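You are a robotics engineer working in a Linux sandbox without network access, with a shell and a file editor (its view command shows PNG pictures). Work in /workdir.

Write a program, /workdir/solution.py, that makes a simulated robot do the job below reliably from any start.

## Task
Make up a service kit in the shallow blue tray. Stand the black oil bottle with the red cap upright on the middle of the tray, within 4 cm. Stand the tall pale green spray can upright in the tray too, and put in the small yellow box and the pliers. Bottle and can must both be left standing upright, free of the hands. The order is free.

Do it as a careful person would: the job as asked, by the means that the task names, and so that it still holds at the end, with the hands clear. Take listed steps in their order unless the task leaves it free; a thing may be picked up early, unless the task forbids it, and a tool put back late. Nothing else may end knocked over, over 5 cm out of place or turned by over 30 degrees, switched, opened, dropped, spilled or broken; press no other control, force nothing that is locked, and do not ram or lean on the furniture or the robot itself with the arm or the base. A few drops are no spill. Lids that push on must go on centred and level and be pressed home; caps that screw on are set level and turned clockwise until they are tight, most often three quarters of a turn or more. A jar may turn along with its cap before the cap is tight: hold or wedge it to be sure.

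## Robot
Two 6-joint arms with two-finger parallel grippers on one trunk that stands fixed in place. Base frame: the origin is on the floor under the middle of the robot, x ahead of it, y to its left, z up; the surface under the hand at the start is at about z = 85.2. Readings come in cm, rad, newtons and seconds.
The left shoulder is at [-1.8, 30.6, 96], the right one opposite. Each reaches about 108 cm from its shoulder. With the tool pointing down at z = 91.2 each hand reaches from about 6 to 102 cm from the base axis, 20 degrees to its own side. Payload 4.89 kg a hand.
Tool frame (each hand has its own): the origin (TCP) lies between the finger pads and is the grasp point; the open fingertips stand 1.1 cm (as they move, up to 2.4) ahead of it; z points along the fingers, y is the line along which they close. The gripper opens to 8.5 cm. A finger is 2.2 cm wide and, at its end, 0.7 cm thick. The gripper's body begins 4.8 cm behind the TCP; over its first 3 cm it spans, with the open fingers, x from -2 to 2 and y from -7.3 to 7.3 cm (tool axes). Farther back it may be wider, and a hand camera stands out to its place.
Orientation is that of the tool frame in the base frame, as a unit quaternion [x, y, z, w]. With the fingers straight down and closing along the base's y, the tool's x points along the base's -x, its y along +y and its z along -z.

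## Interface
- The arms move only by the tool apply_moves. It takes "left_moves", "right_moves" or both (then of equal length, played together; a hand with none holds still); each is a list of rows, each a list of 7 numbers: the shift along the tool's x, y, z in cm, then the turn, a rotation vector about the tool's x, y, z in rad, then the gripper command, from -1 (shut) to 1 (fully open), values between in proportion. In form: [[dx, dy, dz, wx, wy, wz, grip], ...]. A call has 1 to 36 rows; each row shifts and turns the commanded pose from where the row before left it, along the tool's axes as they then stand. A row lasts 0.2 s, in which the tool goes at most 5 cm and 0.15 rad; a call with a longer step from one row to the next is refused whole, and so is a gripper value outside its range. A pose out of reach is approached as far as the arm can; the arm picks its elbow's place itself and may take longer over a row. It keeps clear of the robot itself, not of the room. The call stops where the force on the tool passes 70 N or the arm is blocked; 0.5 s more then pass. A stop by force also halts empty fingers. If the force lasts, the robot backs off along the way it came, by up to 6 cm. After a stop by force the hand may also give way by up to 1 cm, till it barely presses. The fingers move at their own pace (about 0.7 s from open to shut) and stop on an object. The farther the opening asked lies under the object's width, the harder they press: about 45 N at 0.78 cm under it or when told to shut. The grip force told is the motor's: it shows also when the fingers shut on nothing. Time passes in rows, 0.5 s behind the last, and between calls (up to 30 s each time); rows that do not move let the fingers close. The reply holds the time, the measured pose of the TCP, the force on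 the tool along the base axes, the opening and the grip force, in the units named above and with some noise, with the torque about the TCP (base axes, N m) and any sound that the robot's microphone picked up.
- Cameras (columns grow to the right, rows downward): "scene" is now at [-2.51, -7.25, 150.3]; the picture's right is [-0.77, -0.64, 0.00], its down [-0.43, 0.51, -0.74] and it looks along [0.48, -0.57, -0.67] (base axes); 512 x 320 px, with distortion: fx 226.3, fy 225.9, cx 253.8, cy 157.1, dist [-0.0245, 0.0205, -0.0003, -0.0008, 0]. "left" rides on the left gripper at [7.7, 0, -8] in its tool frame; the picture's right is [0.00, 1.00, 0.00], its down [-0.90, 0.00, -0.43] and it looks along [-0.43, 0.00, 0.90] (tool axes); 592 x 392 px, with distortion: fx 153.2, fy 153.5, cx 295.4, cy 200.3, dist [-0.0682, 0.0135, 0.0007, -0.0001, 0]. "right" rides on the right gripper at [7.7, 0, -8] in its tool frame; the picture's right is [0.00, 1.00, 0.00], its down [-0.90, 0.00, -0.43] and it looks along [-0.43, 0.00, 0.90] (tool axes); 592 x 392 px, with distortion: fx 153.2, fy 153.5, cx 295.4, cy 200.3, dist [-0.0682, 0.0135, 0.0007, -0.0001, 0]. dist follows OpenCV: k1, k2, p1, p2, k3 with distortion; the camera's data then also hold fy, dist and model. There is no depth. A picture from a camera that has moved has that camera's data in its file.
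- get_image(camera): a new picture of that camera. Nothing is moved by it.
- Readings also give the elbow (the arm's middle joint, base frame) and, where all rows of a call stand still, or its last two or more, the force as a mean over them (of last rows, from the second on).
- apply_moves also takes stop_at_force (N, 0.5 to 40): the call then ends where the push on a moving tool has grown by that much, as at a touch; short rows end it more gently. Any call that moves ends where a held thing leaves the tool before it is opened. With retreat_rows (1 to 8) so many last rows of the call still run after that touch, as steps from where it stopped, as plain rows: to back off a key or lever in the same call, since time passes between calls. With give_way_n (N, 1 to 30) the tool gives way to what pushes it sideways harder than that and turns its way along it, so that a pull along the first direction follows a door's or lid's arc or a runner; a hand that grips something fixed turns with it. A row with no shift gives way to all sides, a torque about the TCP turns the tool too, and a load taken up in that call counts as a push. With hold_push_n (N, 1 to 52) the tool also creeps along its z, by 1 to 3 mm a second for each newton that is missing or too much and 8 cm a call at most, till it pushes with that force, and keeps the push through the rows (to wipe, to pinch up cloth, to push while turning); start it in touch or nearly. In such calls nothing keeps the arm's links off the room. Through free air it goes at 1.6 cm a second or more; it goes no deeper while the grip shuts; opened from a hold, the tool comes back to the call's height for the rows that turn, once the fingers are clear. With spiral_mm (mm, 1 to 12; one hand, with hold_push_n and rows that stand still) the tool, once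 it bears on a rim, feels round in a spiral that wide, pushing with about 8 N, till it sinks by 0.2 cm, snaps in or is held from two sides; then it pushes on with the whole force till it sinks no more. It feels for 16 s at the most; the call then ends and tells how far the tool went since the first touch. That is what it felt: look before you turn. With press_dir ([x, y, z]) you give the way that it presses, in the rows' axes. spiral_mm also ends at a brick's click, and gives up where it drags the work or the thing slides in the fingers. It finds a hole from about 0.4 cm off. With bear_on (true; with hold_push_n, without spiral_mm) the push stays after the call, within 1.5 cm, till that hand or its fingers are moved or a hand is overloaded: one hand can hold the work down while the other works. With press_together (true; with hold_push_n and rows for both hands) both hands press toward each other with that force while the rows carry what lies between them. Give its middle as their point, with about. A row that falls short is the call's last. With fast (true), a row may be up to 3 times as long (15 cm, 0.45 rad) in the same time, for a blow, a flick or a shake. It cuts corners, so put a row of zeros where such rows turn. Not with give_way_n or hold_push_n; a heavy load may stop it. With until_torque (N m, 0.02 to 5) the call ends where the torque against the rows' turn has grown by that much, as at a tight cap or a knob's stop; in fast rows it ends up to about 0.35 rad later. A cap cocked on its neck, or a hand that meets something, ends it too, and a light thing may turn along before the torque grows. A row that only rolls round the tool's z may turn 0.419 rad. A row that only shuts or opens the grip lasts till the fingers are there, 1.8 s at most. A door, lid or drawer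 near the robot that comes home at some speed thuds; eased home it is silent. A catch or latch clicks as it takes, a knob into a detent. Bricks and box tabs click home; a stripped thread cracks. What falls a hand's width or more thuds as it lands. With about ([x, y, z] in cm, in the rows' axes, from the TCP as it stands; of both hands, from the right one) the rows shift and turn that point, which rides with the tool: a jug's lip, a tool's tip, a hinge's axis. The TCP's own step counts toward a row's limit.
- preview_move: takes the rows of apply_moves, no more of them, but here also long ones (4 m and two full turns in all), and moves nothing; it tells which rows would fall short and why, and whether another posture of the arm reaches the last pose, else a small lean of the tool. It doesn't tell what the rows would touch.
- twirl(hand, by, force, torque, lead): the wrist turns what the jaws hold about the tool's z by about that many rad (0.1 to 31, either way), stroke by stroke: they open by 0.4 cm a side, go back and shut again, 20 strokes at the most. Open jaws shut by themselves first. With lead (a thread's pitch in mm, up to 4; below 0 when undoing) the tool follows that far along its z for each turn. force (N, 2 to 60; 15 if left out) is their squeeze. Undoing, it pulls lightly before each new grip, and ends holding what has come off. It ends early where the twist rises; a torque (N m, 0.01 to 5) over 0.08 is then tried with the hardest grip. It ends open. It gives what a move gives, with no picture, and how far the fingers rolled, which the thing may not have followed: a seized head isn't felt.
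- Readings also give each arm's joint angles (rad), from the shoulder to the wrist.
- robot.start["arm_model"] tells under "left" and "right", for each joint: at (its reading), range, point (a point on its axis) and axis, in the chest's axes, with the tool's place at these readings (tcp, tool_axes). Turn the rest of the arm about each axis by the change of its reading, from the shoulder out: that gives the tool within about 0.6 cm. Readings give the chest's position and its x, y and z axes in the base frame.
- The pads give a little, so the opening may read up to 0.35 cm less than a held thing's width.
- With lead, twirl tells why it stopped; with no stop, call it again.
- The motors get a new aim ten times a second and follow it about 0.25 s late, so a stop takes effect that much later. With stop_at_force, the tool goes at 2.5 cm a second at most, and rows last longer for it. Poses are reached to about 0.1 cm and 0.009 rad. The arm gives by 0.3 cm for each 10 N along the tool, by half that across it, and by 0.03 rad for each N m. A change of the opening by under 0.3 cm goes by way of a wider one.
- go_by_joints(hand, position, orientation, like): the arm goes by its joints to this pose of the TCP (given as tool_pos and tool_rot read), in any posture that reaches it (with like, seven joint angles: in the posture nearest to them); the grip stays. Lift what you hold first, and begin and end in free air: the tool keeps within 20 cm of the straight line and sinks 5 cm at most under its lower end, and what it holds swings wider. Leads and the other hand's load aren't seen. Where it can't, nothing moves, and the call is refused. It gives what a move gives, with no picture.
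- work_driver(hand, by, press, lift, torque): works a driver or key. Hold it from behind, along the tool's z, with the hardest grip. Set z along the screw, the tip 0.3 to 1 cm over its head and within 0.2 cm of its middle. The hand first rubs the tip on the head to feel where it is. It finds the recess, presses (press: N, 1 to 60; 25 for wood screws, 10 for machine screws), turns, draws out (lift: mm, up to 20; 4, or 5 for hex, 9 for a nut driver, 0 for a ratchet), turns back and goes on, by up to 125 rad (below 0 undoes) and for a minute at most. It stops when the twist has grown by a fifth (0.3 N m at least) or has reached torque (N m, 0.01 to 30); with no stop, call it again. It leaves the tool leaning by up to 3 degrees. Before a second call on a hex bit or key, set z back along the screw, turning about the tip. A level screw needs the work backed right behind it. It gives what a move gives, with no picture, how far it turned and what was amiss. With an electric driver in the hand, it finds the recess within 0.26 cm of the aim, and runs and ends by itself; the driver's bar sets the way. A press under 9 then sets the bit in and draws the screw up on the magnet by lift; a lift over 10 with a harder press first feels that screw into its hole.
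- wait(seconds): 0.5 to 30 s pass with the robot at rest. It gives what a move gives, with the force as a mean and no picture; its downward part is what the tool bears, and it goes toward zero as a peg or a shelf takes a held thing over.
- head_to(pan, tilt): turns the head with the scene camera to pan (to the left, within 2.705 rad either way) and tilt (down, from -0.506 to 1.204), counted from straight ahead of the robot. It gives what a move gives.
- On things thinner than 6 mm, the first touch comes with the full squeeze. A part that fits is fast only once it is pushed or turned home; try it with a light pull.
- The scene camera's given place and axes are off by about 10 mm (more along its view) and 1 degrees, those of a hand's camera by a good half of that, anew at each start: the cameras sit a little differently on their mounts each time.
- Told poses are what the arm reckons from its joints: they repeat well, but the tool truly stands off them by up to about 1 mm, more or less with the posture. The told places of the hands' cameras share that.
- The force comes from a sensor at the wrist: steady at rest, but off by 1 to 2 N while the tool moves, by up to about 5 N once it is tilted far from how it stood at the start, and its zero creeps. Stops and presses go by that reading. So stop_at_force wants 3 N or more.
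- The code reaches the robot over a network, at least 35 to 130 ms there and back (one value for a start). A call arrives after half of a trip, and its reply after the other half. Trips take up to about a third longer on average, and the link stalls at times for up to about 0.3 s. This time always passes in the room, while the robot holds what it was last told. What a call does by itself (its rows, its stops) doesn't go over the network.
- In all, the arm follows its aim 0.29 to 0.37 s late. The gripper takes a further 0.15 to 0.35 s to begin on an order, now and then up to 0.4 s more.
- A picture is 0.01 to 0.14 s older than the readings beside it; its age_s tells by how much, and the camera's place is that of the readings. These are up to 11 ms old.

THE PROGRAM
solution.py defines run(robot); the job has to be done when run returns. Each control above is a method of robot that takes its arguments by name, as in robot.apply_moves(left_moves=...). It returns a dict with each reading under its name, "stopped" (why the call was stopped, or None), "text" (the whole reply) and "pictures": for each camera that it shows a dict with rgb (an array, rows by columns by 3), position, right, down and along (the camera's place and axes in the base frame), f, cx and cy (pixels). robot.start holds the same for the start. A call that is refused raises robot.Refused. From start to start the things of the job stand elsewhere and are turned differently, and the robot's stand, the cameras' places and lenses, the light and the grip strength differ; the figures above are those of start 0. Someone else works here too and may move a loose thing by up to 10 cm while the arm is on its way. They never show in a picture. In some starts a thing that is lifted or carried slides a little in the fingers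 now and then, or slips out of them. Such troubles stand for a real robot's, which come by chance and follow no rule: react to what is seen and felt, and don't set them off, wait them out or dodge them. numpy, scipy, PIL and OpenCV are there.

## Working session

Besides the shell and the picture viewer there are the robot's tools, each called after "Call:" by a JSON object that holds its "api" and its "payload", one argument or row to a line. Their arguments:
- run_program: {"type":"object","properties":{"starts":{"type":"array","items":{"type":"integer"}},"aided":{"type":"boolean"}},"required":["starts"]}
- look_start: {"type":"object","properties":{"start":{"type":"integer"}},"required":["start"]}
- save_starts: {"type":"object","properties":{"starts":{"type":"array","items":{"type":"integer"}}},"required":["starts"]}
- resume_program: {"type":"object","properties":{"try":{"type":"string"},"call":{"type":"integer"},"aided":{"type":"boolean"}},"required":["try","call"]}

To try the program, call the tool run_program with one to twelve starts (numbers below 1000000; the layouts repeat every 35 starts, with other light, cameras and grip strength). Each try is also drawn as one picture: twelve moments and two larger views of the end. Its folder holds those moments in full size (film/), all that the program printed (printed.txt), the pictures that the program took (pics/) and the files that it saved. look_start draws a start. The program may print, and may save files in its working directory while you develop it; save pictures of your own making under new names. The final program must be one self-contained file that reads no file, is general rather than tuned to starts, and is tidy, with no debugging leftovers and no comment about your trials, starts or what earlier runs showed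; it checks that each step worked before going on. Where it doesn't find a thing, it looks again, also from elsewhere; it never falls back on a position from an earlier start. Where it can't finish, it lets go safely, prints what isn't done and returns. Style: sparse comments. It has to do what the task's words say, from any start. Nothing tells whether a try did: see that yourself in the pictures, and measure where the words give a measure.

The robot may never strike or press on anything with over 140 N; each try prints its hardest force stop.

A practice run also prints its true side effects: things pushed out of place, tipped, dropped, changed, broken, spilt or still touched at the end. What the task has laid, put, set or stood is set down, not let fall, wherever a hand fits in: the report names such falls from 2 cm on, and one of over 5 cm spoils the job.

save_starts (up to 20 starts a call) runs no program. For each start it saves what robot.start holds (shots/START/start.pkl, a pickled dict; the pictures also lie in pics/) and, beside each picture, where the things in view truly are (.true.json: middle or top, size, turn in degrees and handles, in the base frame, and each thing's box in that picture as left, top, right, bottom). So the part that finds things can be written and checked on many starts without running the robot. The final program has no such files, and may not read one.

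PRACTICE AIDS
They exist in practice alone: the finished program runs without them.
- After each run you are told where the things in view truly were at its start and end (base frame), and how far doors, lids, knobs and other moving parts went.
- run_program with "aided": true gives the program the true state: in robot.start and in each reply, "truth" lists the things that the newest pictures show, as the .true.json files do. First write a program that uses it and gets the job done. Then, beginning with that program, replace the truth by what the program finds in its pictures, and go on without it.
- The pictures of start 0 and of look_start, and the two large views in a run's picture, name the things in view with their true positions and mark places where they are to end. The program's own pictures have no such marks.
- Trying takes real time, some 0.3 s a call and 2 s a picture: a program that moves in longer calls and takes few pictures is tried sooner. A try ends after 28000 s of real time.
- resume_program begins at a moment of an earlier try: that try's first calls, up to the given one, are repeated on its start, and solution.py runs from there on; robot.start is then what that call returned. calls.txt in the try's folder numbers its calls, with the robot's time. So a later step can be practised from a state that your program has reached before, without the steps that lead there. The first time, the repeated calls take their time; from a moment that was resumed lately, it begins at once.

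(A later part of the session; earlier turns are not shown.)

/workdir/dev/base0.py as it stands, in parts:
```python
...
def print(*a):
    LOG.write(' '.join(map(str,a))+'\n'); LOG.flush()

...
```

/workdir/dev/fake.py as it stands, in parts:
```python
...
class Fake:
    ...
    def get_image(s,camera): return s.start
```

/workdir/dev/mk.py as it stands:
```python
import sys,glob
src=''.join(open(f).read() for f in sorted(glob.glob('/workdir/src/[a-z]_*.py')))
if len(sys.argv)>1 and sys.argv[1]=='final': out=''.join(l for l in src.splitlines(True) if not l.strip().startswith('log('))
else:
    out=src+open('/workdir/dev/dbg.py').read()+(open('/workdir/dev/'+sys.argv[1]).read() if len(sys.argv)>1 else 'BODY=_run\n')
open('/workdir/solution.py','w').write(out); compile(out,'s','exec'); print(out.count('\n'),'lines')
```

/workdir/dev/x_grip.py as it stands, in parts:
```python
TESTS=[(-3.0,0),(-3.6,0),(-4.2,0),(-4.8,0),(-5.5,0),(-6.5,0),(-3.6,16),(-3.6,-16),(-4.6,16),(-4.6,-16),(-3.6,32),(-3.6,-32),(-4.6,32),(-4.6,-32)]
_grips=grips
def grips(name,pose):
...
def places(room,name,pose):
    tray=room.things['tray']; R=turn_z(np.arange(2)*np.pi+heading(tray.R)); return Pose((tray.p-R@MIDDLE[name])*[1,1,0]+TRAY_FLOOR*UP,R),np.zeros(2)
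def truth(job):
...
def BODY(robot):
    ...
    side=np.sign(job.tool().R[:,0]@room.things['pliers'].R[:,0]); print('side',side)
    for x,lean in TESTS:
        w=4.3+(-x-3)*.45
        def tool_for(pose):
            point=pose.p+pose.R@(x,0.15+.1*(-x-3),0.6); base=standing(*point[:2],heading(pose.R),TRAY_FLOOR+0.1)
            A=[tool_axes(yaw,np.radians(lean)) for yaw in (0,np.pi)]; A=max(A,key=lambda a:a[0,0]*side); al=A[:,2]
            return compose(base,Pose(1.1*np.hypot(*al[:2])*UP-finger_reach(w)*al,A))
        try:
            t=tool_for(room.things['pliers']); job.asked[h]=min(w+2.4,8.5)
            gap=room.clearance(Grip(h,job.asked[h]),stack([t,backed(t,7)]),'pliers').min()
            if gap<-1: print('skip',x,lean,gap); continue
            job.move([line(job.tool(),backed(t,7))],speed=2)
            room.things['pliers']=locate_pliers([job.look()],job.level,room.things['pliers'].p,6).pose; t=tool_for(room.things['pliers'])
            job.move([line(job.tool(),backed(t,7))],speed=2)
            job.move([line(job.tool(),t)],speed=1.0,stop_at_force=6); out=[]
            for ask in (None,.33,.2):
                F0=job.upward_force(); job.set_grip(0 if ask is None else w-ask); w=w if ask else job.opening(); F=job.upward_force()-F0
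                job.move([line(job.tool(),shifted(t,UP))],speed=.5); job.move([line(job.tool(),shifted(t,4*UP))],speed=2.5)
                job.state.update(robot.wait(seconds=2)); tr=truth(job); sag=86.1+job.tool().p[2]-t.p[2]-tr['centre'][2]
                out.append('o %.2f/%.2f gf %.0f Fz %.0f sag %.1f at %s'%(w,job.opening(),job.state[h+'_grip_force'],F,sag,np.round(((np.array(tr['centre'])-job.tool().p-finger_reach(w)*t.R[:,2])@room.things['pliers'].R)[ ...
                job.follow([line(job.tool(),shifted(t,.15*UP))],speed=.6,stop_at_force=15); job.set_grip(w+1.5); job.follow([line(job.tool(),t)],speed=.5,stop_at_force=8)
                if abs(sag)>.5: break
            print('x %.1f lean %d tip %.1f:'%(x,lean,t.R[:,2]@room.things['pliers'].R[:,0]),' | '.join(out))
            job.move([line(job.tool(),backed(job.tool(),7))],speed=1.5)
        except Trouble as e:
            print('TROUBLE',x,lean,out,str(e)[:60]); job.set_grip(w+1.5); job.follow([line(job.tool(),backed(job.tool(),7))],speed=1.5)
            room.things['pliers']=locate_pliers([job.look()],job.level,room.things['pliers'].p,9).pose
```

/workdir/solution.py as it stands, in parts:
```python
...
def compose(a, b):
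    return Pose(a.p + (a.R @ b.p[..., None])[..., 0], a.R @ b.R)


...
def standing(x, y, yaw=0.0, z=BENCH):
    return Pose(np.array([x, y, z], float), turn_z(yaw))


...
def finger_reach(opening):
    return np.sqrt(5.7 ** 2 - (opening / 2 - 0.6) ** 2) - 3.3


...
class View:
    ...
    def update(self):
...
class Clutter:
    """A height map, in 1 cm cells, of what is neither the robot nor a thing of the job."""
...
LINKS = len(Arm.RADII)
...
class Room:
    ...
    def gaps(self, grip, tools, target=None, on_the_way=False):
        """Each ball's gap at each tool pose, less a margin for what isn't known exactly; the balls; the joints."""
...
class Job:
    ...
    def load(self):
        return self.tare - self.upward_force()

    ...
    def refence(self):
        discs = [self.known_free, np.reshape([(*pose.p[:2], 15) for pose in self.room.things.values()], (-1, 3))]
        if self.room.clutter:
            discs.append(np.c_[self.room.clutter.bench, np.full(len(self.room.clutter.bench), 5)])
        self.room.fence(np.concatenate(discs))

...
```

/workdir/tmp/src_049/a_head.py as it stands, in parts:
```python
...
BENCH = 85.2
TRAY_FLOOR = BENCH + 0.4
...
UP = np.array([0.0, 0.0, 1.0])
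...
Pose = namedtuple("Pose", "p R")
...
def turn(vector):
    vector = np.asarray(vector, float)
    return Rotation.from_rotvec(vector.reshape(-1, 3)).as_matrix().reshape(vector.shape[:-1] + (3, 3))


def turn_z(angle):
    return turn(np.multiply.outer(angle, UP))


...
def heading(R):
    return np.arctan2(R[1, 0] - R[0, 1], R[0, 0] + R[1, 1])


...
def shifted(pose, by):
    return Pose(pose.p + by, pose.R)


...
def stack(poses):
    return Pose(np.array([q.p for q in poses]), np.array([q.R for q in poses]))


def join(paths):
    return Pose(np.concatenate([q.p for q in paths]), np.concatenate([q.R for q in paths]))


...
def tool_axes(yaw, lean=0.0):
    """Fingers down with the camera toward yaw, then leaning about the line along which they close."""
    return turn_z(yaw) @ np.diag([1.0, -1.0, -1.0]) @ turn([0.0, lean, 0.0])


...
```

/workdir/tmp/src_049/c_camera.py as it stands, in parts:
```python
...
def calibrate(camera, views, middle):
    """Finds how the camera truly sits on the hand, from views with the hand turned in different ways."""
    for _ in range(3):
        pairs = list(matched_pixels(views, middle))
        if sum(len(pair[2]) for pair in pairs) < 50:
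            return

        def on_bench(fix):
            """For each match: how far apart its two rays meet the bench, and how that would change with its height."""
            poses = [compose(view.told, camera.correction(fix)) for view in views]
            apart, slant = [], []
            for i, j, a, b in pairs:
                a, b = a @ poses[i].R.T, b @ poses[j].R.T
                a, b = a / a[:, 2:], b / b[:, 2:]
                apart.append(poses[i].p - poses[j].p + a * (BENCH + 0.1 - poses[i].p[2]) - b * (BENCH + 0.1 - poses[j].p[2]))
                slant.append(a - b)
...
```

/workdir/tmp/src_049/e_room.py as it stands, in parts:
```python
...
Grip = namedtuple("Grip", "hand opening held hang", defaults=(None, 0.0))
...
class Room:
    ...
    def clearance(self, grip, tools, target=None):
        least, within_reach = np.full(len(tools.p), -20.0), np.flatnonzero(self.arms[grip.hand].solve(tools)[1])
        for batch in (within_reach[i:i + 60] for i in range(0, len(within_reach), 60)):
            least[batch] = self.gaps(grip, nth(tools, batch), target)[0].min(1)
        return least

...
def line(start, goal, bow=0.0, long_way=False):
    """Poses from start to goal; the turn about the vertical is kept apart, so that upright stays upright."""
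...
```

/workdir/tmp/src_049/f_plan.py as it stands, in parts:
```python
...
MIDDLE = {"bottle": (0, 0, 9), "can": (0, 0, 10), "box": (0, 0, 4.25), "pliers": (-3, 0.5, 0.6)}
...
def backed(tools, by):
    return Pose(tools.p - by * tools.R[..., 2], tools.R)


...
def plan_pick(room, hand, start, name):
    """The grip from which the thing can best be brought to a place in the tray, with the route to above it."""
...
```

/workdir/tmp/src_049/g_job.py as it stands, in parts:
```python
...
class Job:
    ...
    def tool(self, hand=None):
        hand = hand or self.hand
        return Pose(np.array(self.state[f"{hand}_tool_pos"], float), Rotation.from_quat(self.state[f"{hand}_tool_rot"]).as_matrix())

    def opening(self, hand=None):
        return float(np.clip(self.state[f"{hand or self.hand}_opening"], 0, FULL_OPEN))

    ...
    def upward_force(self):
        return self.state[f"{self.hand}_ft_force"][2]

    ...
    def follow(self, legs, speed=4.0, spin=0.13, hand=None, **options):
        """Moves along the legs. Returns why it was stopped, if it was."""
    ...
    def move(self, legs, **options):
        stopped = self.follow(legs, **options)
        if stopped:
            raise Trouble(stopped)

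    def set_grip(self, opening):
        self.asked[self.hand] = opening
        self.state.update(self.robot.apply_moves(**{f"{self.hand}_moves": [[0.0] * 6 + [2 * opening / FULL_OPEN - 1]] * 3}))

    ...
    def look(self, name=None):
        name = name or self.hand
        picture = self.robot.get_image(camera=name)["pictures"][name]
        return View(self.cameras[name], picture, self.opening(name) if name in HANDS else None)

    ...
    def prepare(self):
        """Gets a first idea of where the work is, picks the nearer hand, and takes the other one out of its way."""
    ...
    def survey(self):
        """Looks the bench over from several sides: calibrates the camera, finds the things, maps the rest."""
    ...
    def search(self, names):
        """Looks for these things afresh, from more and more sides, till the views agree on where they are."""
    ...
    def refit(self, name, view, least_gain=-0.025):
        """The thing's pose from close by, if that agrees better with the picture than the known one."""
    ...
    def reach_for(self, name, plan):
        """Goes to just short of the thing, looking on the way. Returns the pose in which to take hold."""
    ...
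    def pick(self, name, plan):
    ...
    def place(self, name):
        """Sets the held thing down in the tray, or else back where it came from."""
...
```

View /workdir/tmp/a.png

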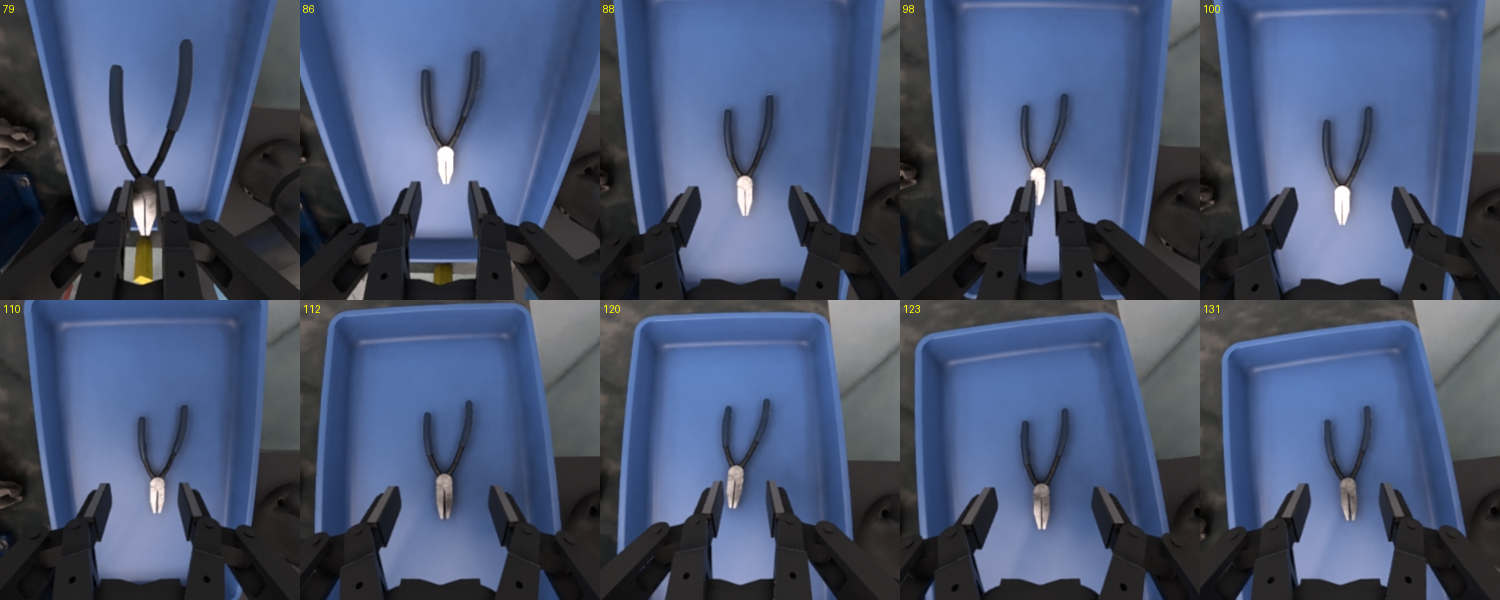

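```bash
cd /workdir && python - <<'E'
s=open('dev/x_grip.py').read()
a=s.index('TESTS='); b=s.index('_grips=grips')
s=s[:a]+"TESTS=[(-3.2,0),(-3.8,0),(-4.4,0),(-5.0,0),(-5.8,0),(-3.8,12),(-3.8,24),(-4.6,24),(-3.8,36),(-3.8,-6),(-3.8,-12)]\n"+s[b:]
s=s.replace("def tool_for(pose):","def tool_for(pose,yaw):")
s=s.replace("A=[tool_axes(yaw,np.radians(lean)) for yaw in (0,np.pi)]; A=max(A,key=lambda a:a[0,0]*side); al=A[:,2]","A=turn([0,-np.radians(lean),0])@tool_axes(yaw); al=A[:,2]")
s=s.replace("""t=tool_for(room.things['pliers']); job.asked[h]=min(w+2.4,8.5)
            gap=room.clearance(Grip(h,job.asked[h]),stack([t,backed(t,7)]),'pliers').min()""","""job.asked[h]=min(w+2.4,8.5); yaw=0 if job.tool().R[:,0]@room.things['pliers'].R[:,0]>0 else np.pi; t=tool_for(room.things['pliers'],yaw)
            gap=room.clearance(Grip(h,job.asked[h]),stack([t,backed(t,7)]),'pliers').min()""")
s=s.replace("t=tool_for(room.things['pliers'])\n","t=tool_for(room.things['pliers'],yaw)\n")
s=s.replace("R=turn_z(np.arange(2)*np.pi+heading(tray.R)); return Pose((tray.p-R@MIDDLE[name])*[1,1,0]+TRAY_FLOOR*UP,R),np.zeros(2)","R=turn_z(np.array([np.pi,np.pi+.01])); return Pose((tray.p+[2,0,0]-R@MIDDLE[name])*[1,1,0]+TRAY_FLOOR*UP,R),np.zeros(2)")
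s=s.replace("if gap<-1: print('skip',x,lean,gap); continue","if gap<-2.5: print('skip',x,lean,gap); continue")
s=s.replace("print('x %.1f lean %d tip %.1f:'%(x,lean,","print('gap %.1f x %.1f lean %d tip %.1f:'%(gap,x,lean,")
open('dev/x_grip.py','w').write(s)
E
python dev/mk.py x_grip.py; sed -n 28,118p src/e_room.py
```

```text
1865 lines
        self.clutter = self.bounds = None

    def having(self, name, pose):
        """The same room with the thing at that pose, or without it."""
        other = copy.copy(self)
        other.things = {n: p for n, p in {**self.things, name: pose}.items() if p}
        return other

    def fence(self, discs):
        """Keeps the arms over the area that these discs (x, y, radius) span: beyond it there may be walls."""
        outward = ring(1, 1, 1, 0, 32)[:, :2]
        self.bounds = outward, (discs[:, :2] @ outward.T + discs[:, 2:]).max(0)

    def within(self, points):
        outward, limits = self.bounds
        return (limits - points[..., :2] @ outward.T).min(-1)

    def body(self, grip, tool):
        arm = self.arms[grip.hand]
        q, ok, links = arm.solve(tool)
        hand = hand_balls(grip.opening, self.cameras[grip.hand])
        points, radii = np.concatenate([links, apply(tool, hand[:, :3])], -2), np.r_[arm.RADII, hand[:, 3]]
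        return q, ok, points, radii

    def to_things(self, points, apart_from=None):
        return np.min([distance_to(name, pose, points) for name, pose in self.things.items() if name != apart_from]
                      + [np.full(points.shape[:-1], 20.0)], 0)

    def gaps(self, grip, tools, target=None, on_the_way=False):
        """Each ball's gap at each tool pose, less a margin for what isn't known exactly; the balls; the joints."""
        q, ok, points, radii = self.body(grip, tools)
        own, knuckles = len(radii), LINKS + FINGER_BALLS
        margin = np.r_[np.full(LINKS, 0.7), np.full(own - LINKS, 0.4)]
        if grip.held:
            balls = load_balls(grip.held, on_the_way)
            points = np.concatenate([points, apply(tools, balls[:, :3])], 1)
            radii, margin = np.r_[radii, balls[:, 3]], np.r_[margin, np.full(len(balls), 0.3)]
        gap = np.minimum(self.within(points), self.to_things(points, target))
        if self.clutter:
            gap[:, 2:] = np.minimum(gap[:, 2:], self.clutter.distance(points[:, 2:]))
        above = points[..., 2] - BENCH
        above[:, :2] += 5
        above[:, LINKS:knuckles] += 5
        above[:, knuckles:own] += 1
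        above[:, own:] += 0.7 if on_the_way and grip.held and grip.held[0] != "pliers" else 20
        gap = np.minimum(gap, above)
        trunk = np.hypot(points[..., 0] + 3, points[..., 1]) - 6
        gap = np.minimum(gap, trunk) - radii - margin

        outer = np.r_[LINKS - 3:LINKS, LINKS + 8:len(radii)]
        own_arm = np.linalg.norm(points[:, outer, None] - points[:, None, :11], axis=-1) - radii[outer, None] - radii[:11]
        gap[:, outer] = np.minimum(gap[:, outer], own_arm.min(2) + 0.5)
        for hand, (other, other_radii) in self.resting.items():
            if hand != grip.hand:
                large = other_radii > 2
                apart = cdist(points.reshape(-1, 3), other[large]) - np.maximum(other_radii[large], 8)
                gap = np.minimum(gap, apart.min(1).reshape(gap.shape) - radii - 1)
        if target in self.things:
            rest = np.r_[:LINKS, knuckles:own]
            touch = distance_to(target, self.things[target], points[:, rest]) - radii[rest]
            gap[:, rest] = np.minimum(gap[:, rest], 4 * (touch - 0.15))
        for posture in self.barred:
            gap[:, LINKS - 1] = np.minimum(gap[:, LINKS - 1], 15 * np.linalg.norm(q - posture, axis=1) - 4)
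        if on_the_way:
            ok |= np.abs(q - q[0]).max(1) < 0.03
        gap[~ok] = -20
        return gap, points, q

    def clearance(self, grip, tools, target=None):
        least, within_reach = np.full(len(tools.p), -20.0), np.flatnonzero(self.arms[grip.hand].solve(tools)[1])
        for batch in (within_reach[i:i + 60] for i in range(0, len(within_reach), 60)):
            least[batch] = self.gaps(grip, nth(tools, batch), target)[0].min(1)
        return least

    def swing_gaps(self, grip, start, tools):
        """The shoulder's least gap as it swings round from the start to each pose, whatever the route."""
        arm, angles = self.arms[grip.hand], np.linspace(-2.9, 2.9, 291)
        gaps = self.to_things(arm.shoulder(angles)) - arm.RADII[0] - 0.7
        at = np.clip(np.searchsorted(angles, arm.solve(start)[0][0]), 1, len(angles) - 1)
        gaps = np.where(gaps >= gaps[at - 1:at + 1].min(), np.maximum(gaps, 0.5), gaps)
        least = np.r_[np.minimum.accumulate(gaps[:at][::-1])[::-1], np.minimum.accumulate(gaps[at:])]
        return np.interp(arm.solve(tools)[0][..., 0], angles, least)

    def path_gap(self, grip, path, enough):
        """The least gap along the path. A ball that is in a tight spot at either end may stay as near to it."""
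        gap, points, q = self.gaps(grip, path, on_the_way=True)
        if gap[1:].min(initial=0) <= -20 or np.abs(np.diff(q, axis=0)).max(initial=0) > 0.6:
            return -20.0
        credit = 0
        for end in (0, -1):
            near = np.clip(2 - np.linalg.norm(points - points[end], axis=-1) / 5, 0, 1)
```

Call:
{"api": "run_program", "payload": {
  "starts": [215],
  "aided": true
}}

```text
start 215: the program ran to its end; ended at 77 s after 50 calls; force stops 0; side effects: none; picture: runs/054_start215/film.png
truly, at the start (base frame, cm): motor oil bottle middle [40.9, -28.2, 96.3], turned -76.0 degrees; blue tray top [34.9, -66.2, 85.6], turned -89.0 degrees; parts cleaner can middle [62.0, -73.3, 95.7], turned -138.0 degrees; yellow spark plug box middle [32.5, -36.7, 89.4], turned 178.0 degrees; blue parts tray middle [34.9, -66.2, 87.1], turned -89.0 degrees; blue pliers middle [73.0, -55.0, 85.7], turned -180.0 degrees; spray button middle [62.0, -73.3, 107.6], slid to -0.0 (shut 0.0, open 0.3); lid middle [40.9, -28.2, 106.7], turned -76.0 degrees; oily rag middle [59.1, -51.2, 89.5], turned 130.0 degrees; sliding vice jaw middle [63.0, -24.3, 96.0], slid to 0.8 (shut 0.0, open 8.0); vice handle middle [61.6, -15.0, 86.3], turned to 576.0 degrees (shut 0.0, open 5760.0); pliers handle middle [71.4, -56.7, 85.7], turned to -0.0 degrees (shut 0.0, open 32.0)
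truly, at the end (base frame, cm): motor oil bottle middle [40.9, -28.2, 96.3], turned -76.0 degrees; blue tray top [34.9, -66.2, 85.6], turned -89.0 degrees; parts cleaner can middle [62.0, -73.3, 95.7], turned -138.0 degrees; yellow spark plug box middle [32.5, -36.7, 89.4], turned 178.0 degrees; blue parts tray middle [34.9, -66.2, 87.1], turned -89.0 degrees; blue pliers middle [78.4, -48.0, 85.7], turned 165.0 degrees; pliers handle middle [75.9, -49.9, 85.7], turned to 17.6 degrees (shut 0.0, open 32.0); oily rag middle [59.1, -51.2, 89.5], turned 130.0 degrees; flywheel cover middle [98.7, -72.6, 89.0], turned 128.0 degrees; sliding vice jaw middle [63.0, -24.3, 96.0], slid to 0.8 (shut 0.0, open 8.0); torn carton flap middle [89.7, -30.0, 90.9], turned 90.0 degrees
truly, parts that move: spray button slides from 0 (shut) to 3 (open) mm: -0 at the start, -0 to -0 on the way, -0 at the end; sliding vice jaw slides from 0 (shut) to 80 (open) mm: 8 at the start, 8 to 8 on the way, 8 at the end; vice handle turns from 0 (shut) to 5760 (open) degrees: 576 at the start, 576 to 576 on the way, 576 at the end; pliers handle turns from 0 (shut) to 32 (open) degrees: -0 at the start, -0 to 17.6 on the way, 17.6 at the end
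Traceback (most recent call last):
  File "solution.py", line 1818, in run
    try: BODY(spy)
         ~~~~^^^^^
  File "solution.py", line 1838, in BODY
    plan=plan_pick(room,h,job.tool(),'pliers'); job.pick('pliers',plan); job.place('pliers')
                                                ~~~~~~~~^^^^^^^^^^^^^^^
  File "solution.py", line 1581, in pick
    raise Trouble(f"the {name} moved")
<run_path>.Trouble: the pliers moved
```

```bash
cd /workdir && python - <<'E'
s=open('dev/x_grip.py').read()
s=s.replace("    plan=plan_pick(room,h,job.tool(),'pliers'); job.pick('pliers',plan); job.place('pliers')\n","""    for _ in range(3):
        try:
            if job.doubted: job.search(job.doubted)
            plan=plan_pick(room,h,job.tool(),'pliers'); job.pick('pliers',plan); job.place('pliers'); break
        except Trouble as e: print('again',e)
""")
open('dev/x_grip.py','w').write(s)
E
python dev/mk.py x_grip.py
```

```text
1869 lines
```

Call:
{"api": "run_program", "payload": {
  "starts": [213],
  "aided": true
}}

```text
start 213: the program ran to its end; ended at 57 s after 38 calls; force stops 0; side effects: none; picture: runs/055_start213/film.png
truly, at the start (base frame, cm): motor oil bottle middle [50.0, -31.0, 96.3], turned 90.0 degrees; blue tray top [34.0, -53.3, 85.6], turned 92.0 degrees; parts cleaner can middle [74.2, -76.0, 95.7], turned 35.0 degrees; yellow spark plug box middle [34.2, -23.9, 89.4], turned -124.0 degrees; blue parts tray middle [34.0, -53.3, 87.1], turned 92.0 degrees; blue pliers middle [73.0, -55.0, 85.7], turned -180.0 degrees; lid middle [50.0, -31.0, 106.7], turned 90.0 degrees; oily rag middle [59.1, -51.2, 89.5], turned 130.0 degrees; spray button middle [74.2, -76.0, 107.6], slid to -0.0 (shut 0.0, open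 0.3); sliding vice jaw middle [63.0, -24.3, 96.0], slid to 0.8 (shut 0.0, open 8.0); pliers handle middle [71.4, -56.7, 85.7], turned to -0.0 degrees (shut 0.0, open 32.0); vice handle middle [61.6, -15.0, 86.3], turned to 576.0 degrees (shut 0.0, open 5760.0)
truly, at the end (base frame, cm): motor oil bottle middle [50.0, -31.0, 96.3], turned 90.0 degrees; blue tray top [34.0, -53.3, 85.6], turned 92.0 degrees; parts cleaner can middle [74.2, -76.0, 95.7], turned 35.0 degrees; yellow spark plug box middle [34.2, -23.9, 89.4], turned -124.0 degrees; blue parts tray middle [34.0, -53.3, 87.1], turned 92.0 degrees; blue pliers middle [73.0, -55.0, 85.7], turned -180.0 degrees; lid middle [50.0, -31.0, 106.7], turned 90.0 degrees
truly, parts that move: spray button slides from 0 (shut) to 3 (open) mm: -0 at the start, -0 to -0 on the way, -0 at the end; sliding vice jaw slides from 0 (shut) to 80 (open) mm: 8 at the start, 8 to 8 on the way, 8 at the end; pliers handle turns from 0 (shut) to 32 (open) degrees: -0 at the start, -0 to -0 on the way, -0 at the end; vice handle turns from 0 (shut) to 5760 (open) degrees: 576 at the start, 576 to 576 on the way, 576 at the end
n
    try: BODY(spy)
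         ~~~~^^^^^
  File "solution.py", line 1841, in BODY
    plan=plan_pick(room,h,job.tool(),'pliers'); job.pick('pliers',plan); job.place('pliers'); break
                                                ~~~~~~~~^^^^^^^^^^^^^^^
  File "solution.py", line 1576, in pick
    tool = self.reach_for(name, plan)
  File "solution.py", line 1556, in reach_for
    if self.is_refused(plan.legs + [line(backed(plan.tool, HOVER), plan.tool), lift(name, self.room.things[name], plan.tool)[0]]):
                       ^^^^^^^^^
AttributeError: 'NoneType' object has no attribute 'legs'
```

```bash
cd /workdir && python - <<'E'
s=open('dev/x_grip.py').read()
s=s.replace("R=turn_z(np.array([np.pi,np.pi+.01])); return Pose((tray.p+[2,0,0]-R@MIDDLE[name])*[1,1,0]+TRAY_FLOOR*UP,R),np.zeros(2)","R=turn_z(np.arange(2)*np.pi+heading(tray.R)); return Pose((tray.p-R@MIDDLE[name])*[1,1,0]+TRAY_FLOOR*UP,R),np.zeros(2)")
s=s.replace("if gap<-2.5:","if gap<-3.0:")
open('dev/x_grip.py','w').write(s)
E
python dev/mk.py x_grip.py; python - <<'E'
import pickle,numpy as np,sys
src=open('/workdir/solution.py').read().split('# ---- development wrapper')[0]; exec(src)
def log(*a): pass
D=pickle.load(open('/workdir/runs/053_start213/shots.pkl','rb'))
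class Rb: start=D['start']
j=Job(Rb); h=j.hand=D['hand']; j.room.things={n:Pose(*p) for n,p in D['shots'][26]['things'].items()}
c=Clutter.__new__(Clutter); c.__dict__.update(D['clutter']); c.field=np.float32(c.field); j.room.clutter=c; j.refence()
pose=j.room.things['pliers']
for lean in (0,12,24,36,-12):
  for yaw in (0,np.pi):
    A=turn([0,-np.radians(lean),0])@tool_axes(yaw); al=A[:,2]; base=standing(*(pose.p+pose.R@(-3.8,.2,.6))[:2],heading(pose.R),TRAY_FLOOR+.1)
    t=compose(base,Pose(1.1*np.hypot(*al[:2])*UP-finger_reach(4.6)*al,A)); g=j.room.gaps(Grip(h,7),stack([t,backed(t,7)]),'pliers')[0]
    print(lean,round(yaw),'tip %.2f'%al[0],g.min().round(1),np.unravel_index(g.argmin(),g.shape)[1],'LINKS',LINKS)
E
```

```text
1869 lines
0 0 tip 0.00 -1.2 0 LINKS 21
0 3 tip 0.00 -1.2 0 LINKS 21
12 0 tip 0.21 -2.0 0 LINKS 21
12 3 tip 0.21 -2.0 0 LINKS 21
24 0 tip 0.41 -2.4 0 LINKS 21
24 3 tip 0.41 -2.4 0 LINKS 21
36 0 tip 0.59 -2.6 0 LINKS 21
36 3 tip 0.59 -2.6 0 LINKS 21
-12 0 tip -0.21 0.1 0 LINKS 21
-12 3 tip -0.21 0.1 0 LINKS 21
```

Call:
{"api": "run_program", "payload": {
  "starts": [213],
  "aided": true
}}

```text
start 213: the program ran to its end; ended at 272 s after 165 calls; force stops 0; side effects: none; picture: runs/056_start213/film.png
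truly, at the start (base frame, cm): motor oil bottle middle [50.0, -31.0, 96.3], turned 90.0 degrees; blue tray top [34.0, -53.3, 85.6], turned 92.0 degrees; parts cleaner can middle [74.2, -76.0, 95.7], turned 35.0 degrees; yellow spark plug box middle [34.2, -23.9, 89.4], turned -124.0 degrees; blue parts tray middle [34.0, -53.3, 87.1], turned 92.0 degrees; blue pliers middle [73.0, -55.0, 85.7], turned -180.0 degrees; lid middle [50.0, -31.0, 106.7], turned 90.0 degrees; oily rag middle [59.1, -51.2, 89.5], turned 130.0 degrees; spray button middle [74.2, -76.0, 107.6], slid to -0.0 (shut 0.0, open 0.3); sliding vice jaw middle [63.0, -24.3, 96.0], slid to 0.8 (shut 0.0, open 8.0); pliers handle middle [71.4, -56.7, 85.7], turned to -0.0 degrees (shut 0.0, open 32.0); vice handle middle [61.6, -15.0, 86.3], turned to 576.0 degrees (shut 0.0, open 5760.0)
truly, at the end (base frame, cm): motor oil bottle middle [50.0, -31.0, 96.3], turned 90.0 degrees; blue tray top [35.6, -55.4, 85.6], turned 92.0 degrees; parts cleaner can middle [74.2, -76.0, 95.7], turned 35.0 degrees; yellow spark plug box middle [34.2, -23.9, 89.4], turned -124.0 degrees; blue parts tray middle [35.6, -55.4, 87.1], turned 92.0 degrees; blue pliers middle [30.9, -59.1, 86.1], turned -18.0 degrees; pliers handle middle [33.0, -57.9, 86.1], turned to 1.3 degrees (shut 0.0, open 32.0); oily rag middle [59.1, -51.2, 89.5], turned 130.0 degrees; lid middle [50.0, -31.0, 106.7], turned 90.0 degrees; sliding vice jaw middle [63.0, -24.3, 96.0], slid to 0.8 (shut 0.0, open 8.0)
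truly, parts that move: spray button slides from 0 (shut) to 3 (open) mm: -0 at the start, -0 to -0 on the way, -0 at the end; sliding vice jaw slides from 0 (shut) to 80 (open) mm: 8 at the start, 8 to 8 on the way, 8 at the end; pliers handle turns from 0 (shut) to 32 (open) degrees: -0 at the start, -0 to 1.3 on the way, 1.3 at the end; vice handle turns from 0 (shut) to 5760 (open) degrees: 576 at the start, 576 to 576 on the way, 576 at the end
side -1.0
TROUBLE -3.2 0 ['o 4.24/4.24 gf 26 Fz 3 sag -0.0 at -1.0'] stopped in row 4 (right hand): the held thing left the tool;
TROUBLE -3.8 0 ['o 4.24/4.24 gf 26 Fz 3 sag -0.0 at -1.0'] stopped in row 4 (right hand): the arm was blocked (upper ar
gap -1.5 x -4.4 lean 0 tip 0.0: o 5.13/5.08 gf 25 Fz -0 sag 0.7 at 0.3
gap -1.5 x -5.0 lean 0 tip 0.0: o 5.29/5.21 gf 25 Fz -0 sag 0.9 at 0.6
gap -1.7 x -5.8 lean 0 tip 0.0: o 5.59/5.51 gf 24 Fz -0 sag 1.1 at 1.4
TROUBLE -3.8 12 ['o 5.59/5.51 gf 24 Fz -0 sag 1.1 at 1.4'] stopped in row 4 (right hand): the arm was blocked (upper ar
TROUBLE -3.8 24 ['o 5.59/5.51 gf 24 Fz -0 sag 1.1 at 1.4'] stopped in row 4 (right hand): the arm was blocked (upper ar
skip -4.6 24 -20.0
skip -3.8 36 -20.0
TROUBLE -3.8 -6 [] stopped in row 4 (right hand): the held thing left the tool;
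gap -1.9 x -3.8 lean -12 tip -0.2: o 0.00/0.00 gf 22 Fz 2 sag 3.9 at -0.3
```

```bash
cd /workdir && cat > dev/x_grip.py <<'E'
TESTS=[(0.1,0.1,0),(-0.8,0.1,0),(0.1,-0.1,0),(-0.8,-0.1,0),(-1.4,-0.1,0),(-0.8,-0.1,10),(-0.8,-0.1,-10),(-0.8,-0.1,20),(-0.8,-0.1,-20)]
def truth(job):
    r=job.robot.get_image(camera=job.hand)
    return {t['name']:t for t in r['truth']}.get('blue pliers')
def BODY(robot):
    job=Job(robot); job.prepare(); job.survey(); h=job.hand; room=job.room
    plan=plan_pick(room,h,job.tool(),'pliers'); job.reach_for('pliers',plan)
    yaw=0 if job.tool().R[:,0]@room.things['pliers'].R[:,0]>0 else np.pi; w=1.89
    for x,z,lean in TESTS:
        def tool_for(pose):
            point=pose.p+pose.R@(x,0,0.6); base=standing(*point[:2],heading(pose.R),BENCH+z)
            A=turn([0,-np.radians(lean),0])@tool_axes(yaw); al=A[:,2]
            return compose(base,Pose(1.1*np.hypot(*al[:2])*UP-finger_reach(2.0)*al,A))
        out=[]
        try:
            t=tool_for(room.things['pliers']); job.asked[h]=4.8
            gap=room.clearance(Grip(h,4.8),stack([t,backed(t,5)]),'pliers').min()
            if gap<-0.6: print('skip',x,z,lean,gap); continue
            job.move([line(job.tool(),backed(t,5))],speed=2)
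            room.things['pliers']=job.refit('pliers',job.look()); t=tool_for(room.things['pliers'])
            job.move([line(job.tool(),backed(t,5))],speed=2)
            job.move([line(job.tool(),t)],speed=1.0,stop_at_force=6)
            for ask in (0,w-.68,w-.58) if lean==0 else (0,):
                F0=job.upward_force(); job.set_grip(ask); F=job.upward_force()-F0
                job.move([line(job.tool(),shifted(t,UP))],speed=.5); a,b=shifted(t,4*UP),shifted(t,3*UP+0*t.R[:,0])
                job.move([line(job.tool(),a),line(a,b),line(b,a),line(a,b),line(b,a)],speed=2.5)
                job.state.update(robot.wait(seconds=3)); tr=truth(job)
                out.append('o %.2f gf %.0f Fz %.0f tilt %s'%(job.opening(),job.state[h+'_grip_force'],F,tr.get('tilt')))
                job.follow([line(job.tool(),shifted(t,.3*UP))],speed=.6,stop_at_force=15); job.set_grip(w+1.5); job.follow([line(job.tool(),t)],speed=.5,stop_at_force=8)
                if (tr.get('tilt') or 0)>15: break
            print('x %.1f z %.1f tip %.2f:'%(x,z,t.R[:,2]@room.things['pliers'].R[:,0]),' | '.join(out))
            job.move([line(job.tool(),backed(job.tool(),5))],speed=1.5)
        except Trouble as e:
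            print('TROUBLE',x,z,lean,out,str(e)[:60]); job.set_grip(w+1.5); job.follow([line(job.tool(),backed(job.tool(),5))],speed=1.5)
E
python dev/mk.py x_grip.py; cat dev/e10.py
```

```text
1860 lines
from t_plan import *
for s in map(int,sys.argv[1:]):
    j=setup(s); hr=S.head_room(j.room,j.hand,j.room.things['pliers']); w,t=sim(j); print(s,'hr%.1f'%hr,'w%.1f'%w,' | '.join(x if x.startswith(('can','NO')) else x[:3] for x in t.split(' | ')),flush=True)
```

Call:
{"api": "run_program", "payload": {
  "starts": [213],
  "aided": true
}}

```text
start 213: the program ran to its end; ended at 348 s after 190 calls; force stops 0; side effects: none; picture: runs/057_start213/film.png
truly, at the start (base frame, cm): motor oil bottle middle [50.0, -31.0, 96.3], turned 90.0 degrees; blue tray top [34.0, -53.3, 85.6], turned 92.0 degrees; parts cleaner can middle [74.2, -76.0, 95.7], turned 35.0 degrees; yellow spark plug box middle [34.2, -23.9, 89.4], turned -124.0 degrees; blue parts tray middle [34.0, -53.3, 87.1], turned 92.0 degrees; blue pliers middle [73.0, -55.0, 85.7], turned -180.0 degrees; lid middle [50.0, -31.0, 106.7], turned 90.0 degrees; oily rag middle [59.1, -51.2, 89.5], turned 130.0 degrees; spray button middle [74.2, -76.0, 107.6], slid to -0.0 (shut 0.0, open 0.3); sliding vice jaw middle [63.0, -24.3, 96.0], slid to 0.8 (shut 0.0, open 8.0); pliers handle middle [71.4, -56.7, 85.7], turned to -0.0 degrees (shut 0.0, open 32.0); vice handle middle [61.6, -15.0, 86.3], turned to 576.0 degrees (shut 0.0, open 5760.0)
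truly, at the end (base frame, cm): motor oil bottle middle [50.0, -31.0, 96.3], turned 90.0 degrees; blue tray top [34.0, -53.3, 85.6], turned 92.0 degrees; parts cleaner can middle [74.2, -76.0, 95.7], turned 35.0 degrees; yellow spark plug box middle [34.2, -23.9, 89.4], turned -124.0 degrees; blue parts tray middle [34.0, -53.3, 87.1], turned 92.0 degrees; blue pliers middle [69.8, -50.3, 85.7], turned -172.0 degrees; pliers handle middle [68.5, -52.3, 85.7], turned to -0.0 degrees (shut 0.0, open 32.0); oily rag middle [58.1, -51.2, 89.5], turned 131.0 degrees; spray button middle [74.2, -76.0, 107.6], slid to -0.0 (shut 0.0, open 0.3); sliding vice jaw middle [63.0, -24.3, 96.0], slid to 0.8 (shut 0.0, open 8.0); flywheel cover middle [98.7, -72.6, 89.0], turned 128.0 degrees; torn carton flap middle [89.8, -29.9, 90.9], turned 90.0 degrees; lid middle [50.0, -31.0, 106.7], turned 90.0 degrees; vice handle middle [61.6, -15.0, 86.3], turned to 576.0 degrees (shut 0.0, open 5760.0)
truly, parts that move: spray button slides from 0 (shut) to 3 (open) mm: -0 at the start, -0 to -0 on the way, -0 at the end; sliding vice jaw slides from 0 (shut) to 80 (open) mm: 8 at the start, 8 to 8 on the way, 8 at the end; pliers handle turns from 0 (shut) to 32 (open) degrees: -0 at the start, -0 to -0 on the way, -0 at the end; vice handle turns from 0 (shut) to 5760 (open) degrees: 576 at the start, 576 to 576 on the way, 576 at the end
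x 0.1 z 0.1 tip 0.00: o 1.89 gf 27 Fz 0 tilt 7 | o 1.89 gf 16 Fz 0 tilt 22
x -0.8 z 0.1 tip 0.00: o 1.89 gf 27 Fz 0 tilt 0 | o 1.89 gf 16 Fz -0 tilt 23
x 0.1 z -0.1 tip 0.00: o 1.89 gf 27 Fz 3 tilt 4 | o 1.89 gf 15 Fz 2 tilt 22
x -0.8 z -0.1 tip 0.00: o 1.89 gf 27 Fz 2 tilt 0 | o 1.89 gf 15 Fz 2 tilt 22
x -1.4 z -0.1 tip 0.00: o 1.89 gf 26 Fz 2 tilt 1 | o 1.89 gf 15 Fz 2 tilt 22
x -0.8 z -0.1 tip 0.17: o 1.89 gf 27 Fz 2 tilt 0
x -0.8 z -0.1 tip -0.17: o 1.89 gf 27 Fz 3 tilt 22
skip -0.8 -0.1 20 -1.659782350063324
x -0.8 z -0.1 tip -0.34: o 1.89 gf 27 Fz 3 tilt 21
```

```bash
cd /workdir && cp tmp/solution_049.py solution.py && sed -n 135,172p src/f_plan.py; sed -n 8,20p src/e_room.py; grep -n "def sim" -A22 dev/t_plan.py; head -12 dev/t_plan.py | cut -c1-220; nproc
```

```text
def strain(arm, tools):
    """Dislike of postures near the ends of the arm's reach and of its joints' ranges."""
    q = arm.solve(tools)[0]
    return np.clip(0.3 - np.minimum(q - arm.LOW, arm.HIGH - q), 0, None).sum(-1) * 4


def worth(gaps):
    return np.where(gaps > 0, 2.2 * np.sqrt(np.clip(gaps, 0, 2.5)), 5 * gaps - 1)


def rank_places(room, grip, start):
    """Tool poses that set the held thing down, best first; their gaps and merits."""
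    name, in_hand = grip.held
    room, arm = room.having(name, None), room.arms[grip.hand]
    poses, costs = places(room, name, compose(start, in_hand))
    tools = compose(poses, invert(in_hand))
    swing = room.swing_gaps(grip, start, tools)
    keep = arm.solve(tools)[1] & arm.solve(backed(tools, HOVER))[1] & (swing > -0.5)
    tools, costs, swing = nth(tools, keep), costs[keep], swing[keep]
    gaps = np.minimum(room.clearance(Grip(grip.hand, RELEASE[name], grip.held), tools), swing + 1)
    gaps = np.minimum(gaps, room.clearance(Grip(grip.hand, RELEASE[name]), backed(tools, HOVER)))
    merits = worth(gaps) - costs - 0.06 * effort(arm, start, tools) - strain(arm, tools)
    order = np.argsort(-merits)
    return nth(tools, order), gaps[order], merits[order]


def descent(grip, tool):
    """The last stretch to the pose that sets the thing down. Hanging pliers land on their handles and are laid over."""
    name, in_hand = grip.held
    if name != "pliers":
        return line(shifted(tool, 2.5 * UP), tool)
    share = np.linspace(0, 1, 5)[:, None]
    arc = grip.hang * ((share - 0.55) * (tool.R @ in_hand.R[:, 0]) + (1 - share ** 2 / 3) * UP)
    points = dense(np.r_[[(*arc[0, :2], OVER_HANDLES)], arc, [np.zeros(3)]])[:-3]
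    return Pose(tool.p + points, np.tile(tool.R, (len(points), 1, 1)))




def load_balls(held, on_the_way):
    """The held thing's balls in the tool frame. On the way, the pliers may swing down and creep at any time."""
    name, in_hand = held
    points = BALLS[name][:, :3]
    if name == "pliers" and on_the_way:
        R = turn(np.outer(np.linspace(0, 1.5, 4), unit(np.cross(UP, in_hand.R[:, 0]))))
        in_hand, points = Pose(in_hand.p + 0.6 * in_hand.R[:, 2], R @ in_hand.R), points * [1.2, 1, 0]
    points = apply(in_hand, points).reshape(-1, 3)
    return np.c_[points, np.resize(BALLS[name][:, 3], len(points))]


14:def sim(j,verbose=True):
15-    room=j.room; start=j.tool(); out=[]; todo=list(S.ORDER); worst=9
16-    while todo:
17-        t=time.time(); lack,n,p=S.plan_order(room,j.hand,start,todo,-1.0)
18-        if not p: out.append('NO PLAN %s'%todo); worst=-9; break
19-        todo.remove(n); g=S.Grip(j.hand,S.WIDTH[n],(n,S.compose(S.invert(p.tool),room.things[n])))
20-        c=S.plan_carry(room,g,S.shifted(p.tool,S.UP)); room.things[n]=S.compose(c.tool,g.held[1]); start=S.backed(c.tool,S.HOVER)
21-        loc=room.things['tray'].R.T@(S.apply(room.things[n],np.array([S.MIDDLE[n]]))[0]-room.things['tray'].p); worst=min(worst,p.gap)
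22-        out.append('%s z%.0f g%.1f l%.0f h%.0f (%.0f,%.0f) %.0fs'%(n[:3],p.tool.p[2]-85.2,p.gap,np.degrees(np.arctan2(p.tool.R[2,0],-p.tool.R[2,2])),c.legs[1].p[0,2]-c.tool.p[2],loc[0],loc[1],time.time()-t))
23-    return worst,' | '.join(out)
24-if __name__=='__main__':
25-    for s in map(int,sys.argv[1:]): print(s,sim(setup(s))[1],flush=True)
from t_find import *
import fake,copy
CL=pickle.load(open('/workdir/tmp/clutter.pkl','rb'))
def setup(s):
    r=fake.Fake(s); T=fake.truth(s); P=true_poses(T)
    if s==15: P['pliers']=pliers_pose(dict(centre=[90,38,0],yaw=-90))
    if s in (15,24): c=CL[s]
    else:
        c=copy.copy(CL[34]); sh=np.array([0,T['sliding vice jaw']['centre'][1]+24.3,0]); c.origin=c.origin+sh; c.bench=c.bench+sh[:2]
    j=S.Job(r); j.take_stock=lambda v:None; j.room.things=P; j.prepare(); j.room.clutter=c
    j.room.fence(np.concatenate([j.known_free,[(*p.p[:2],15) for p in P.values()],np.c_[c.bench,np.full(len(c.bench),5)]]))
    return j
2
```

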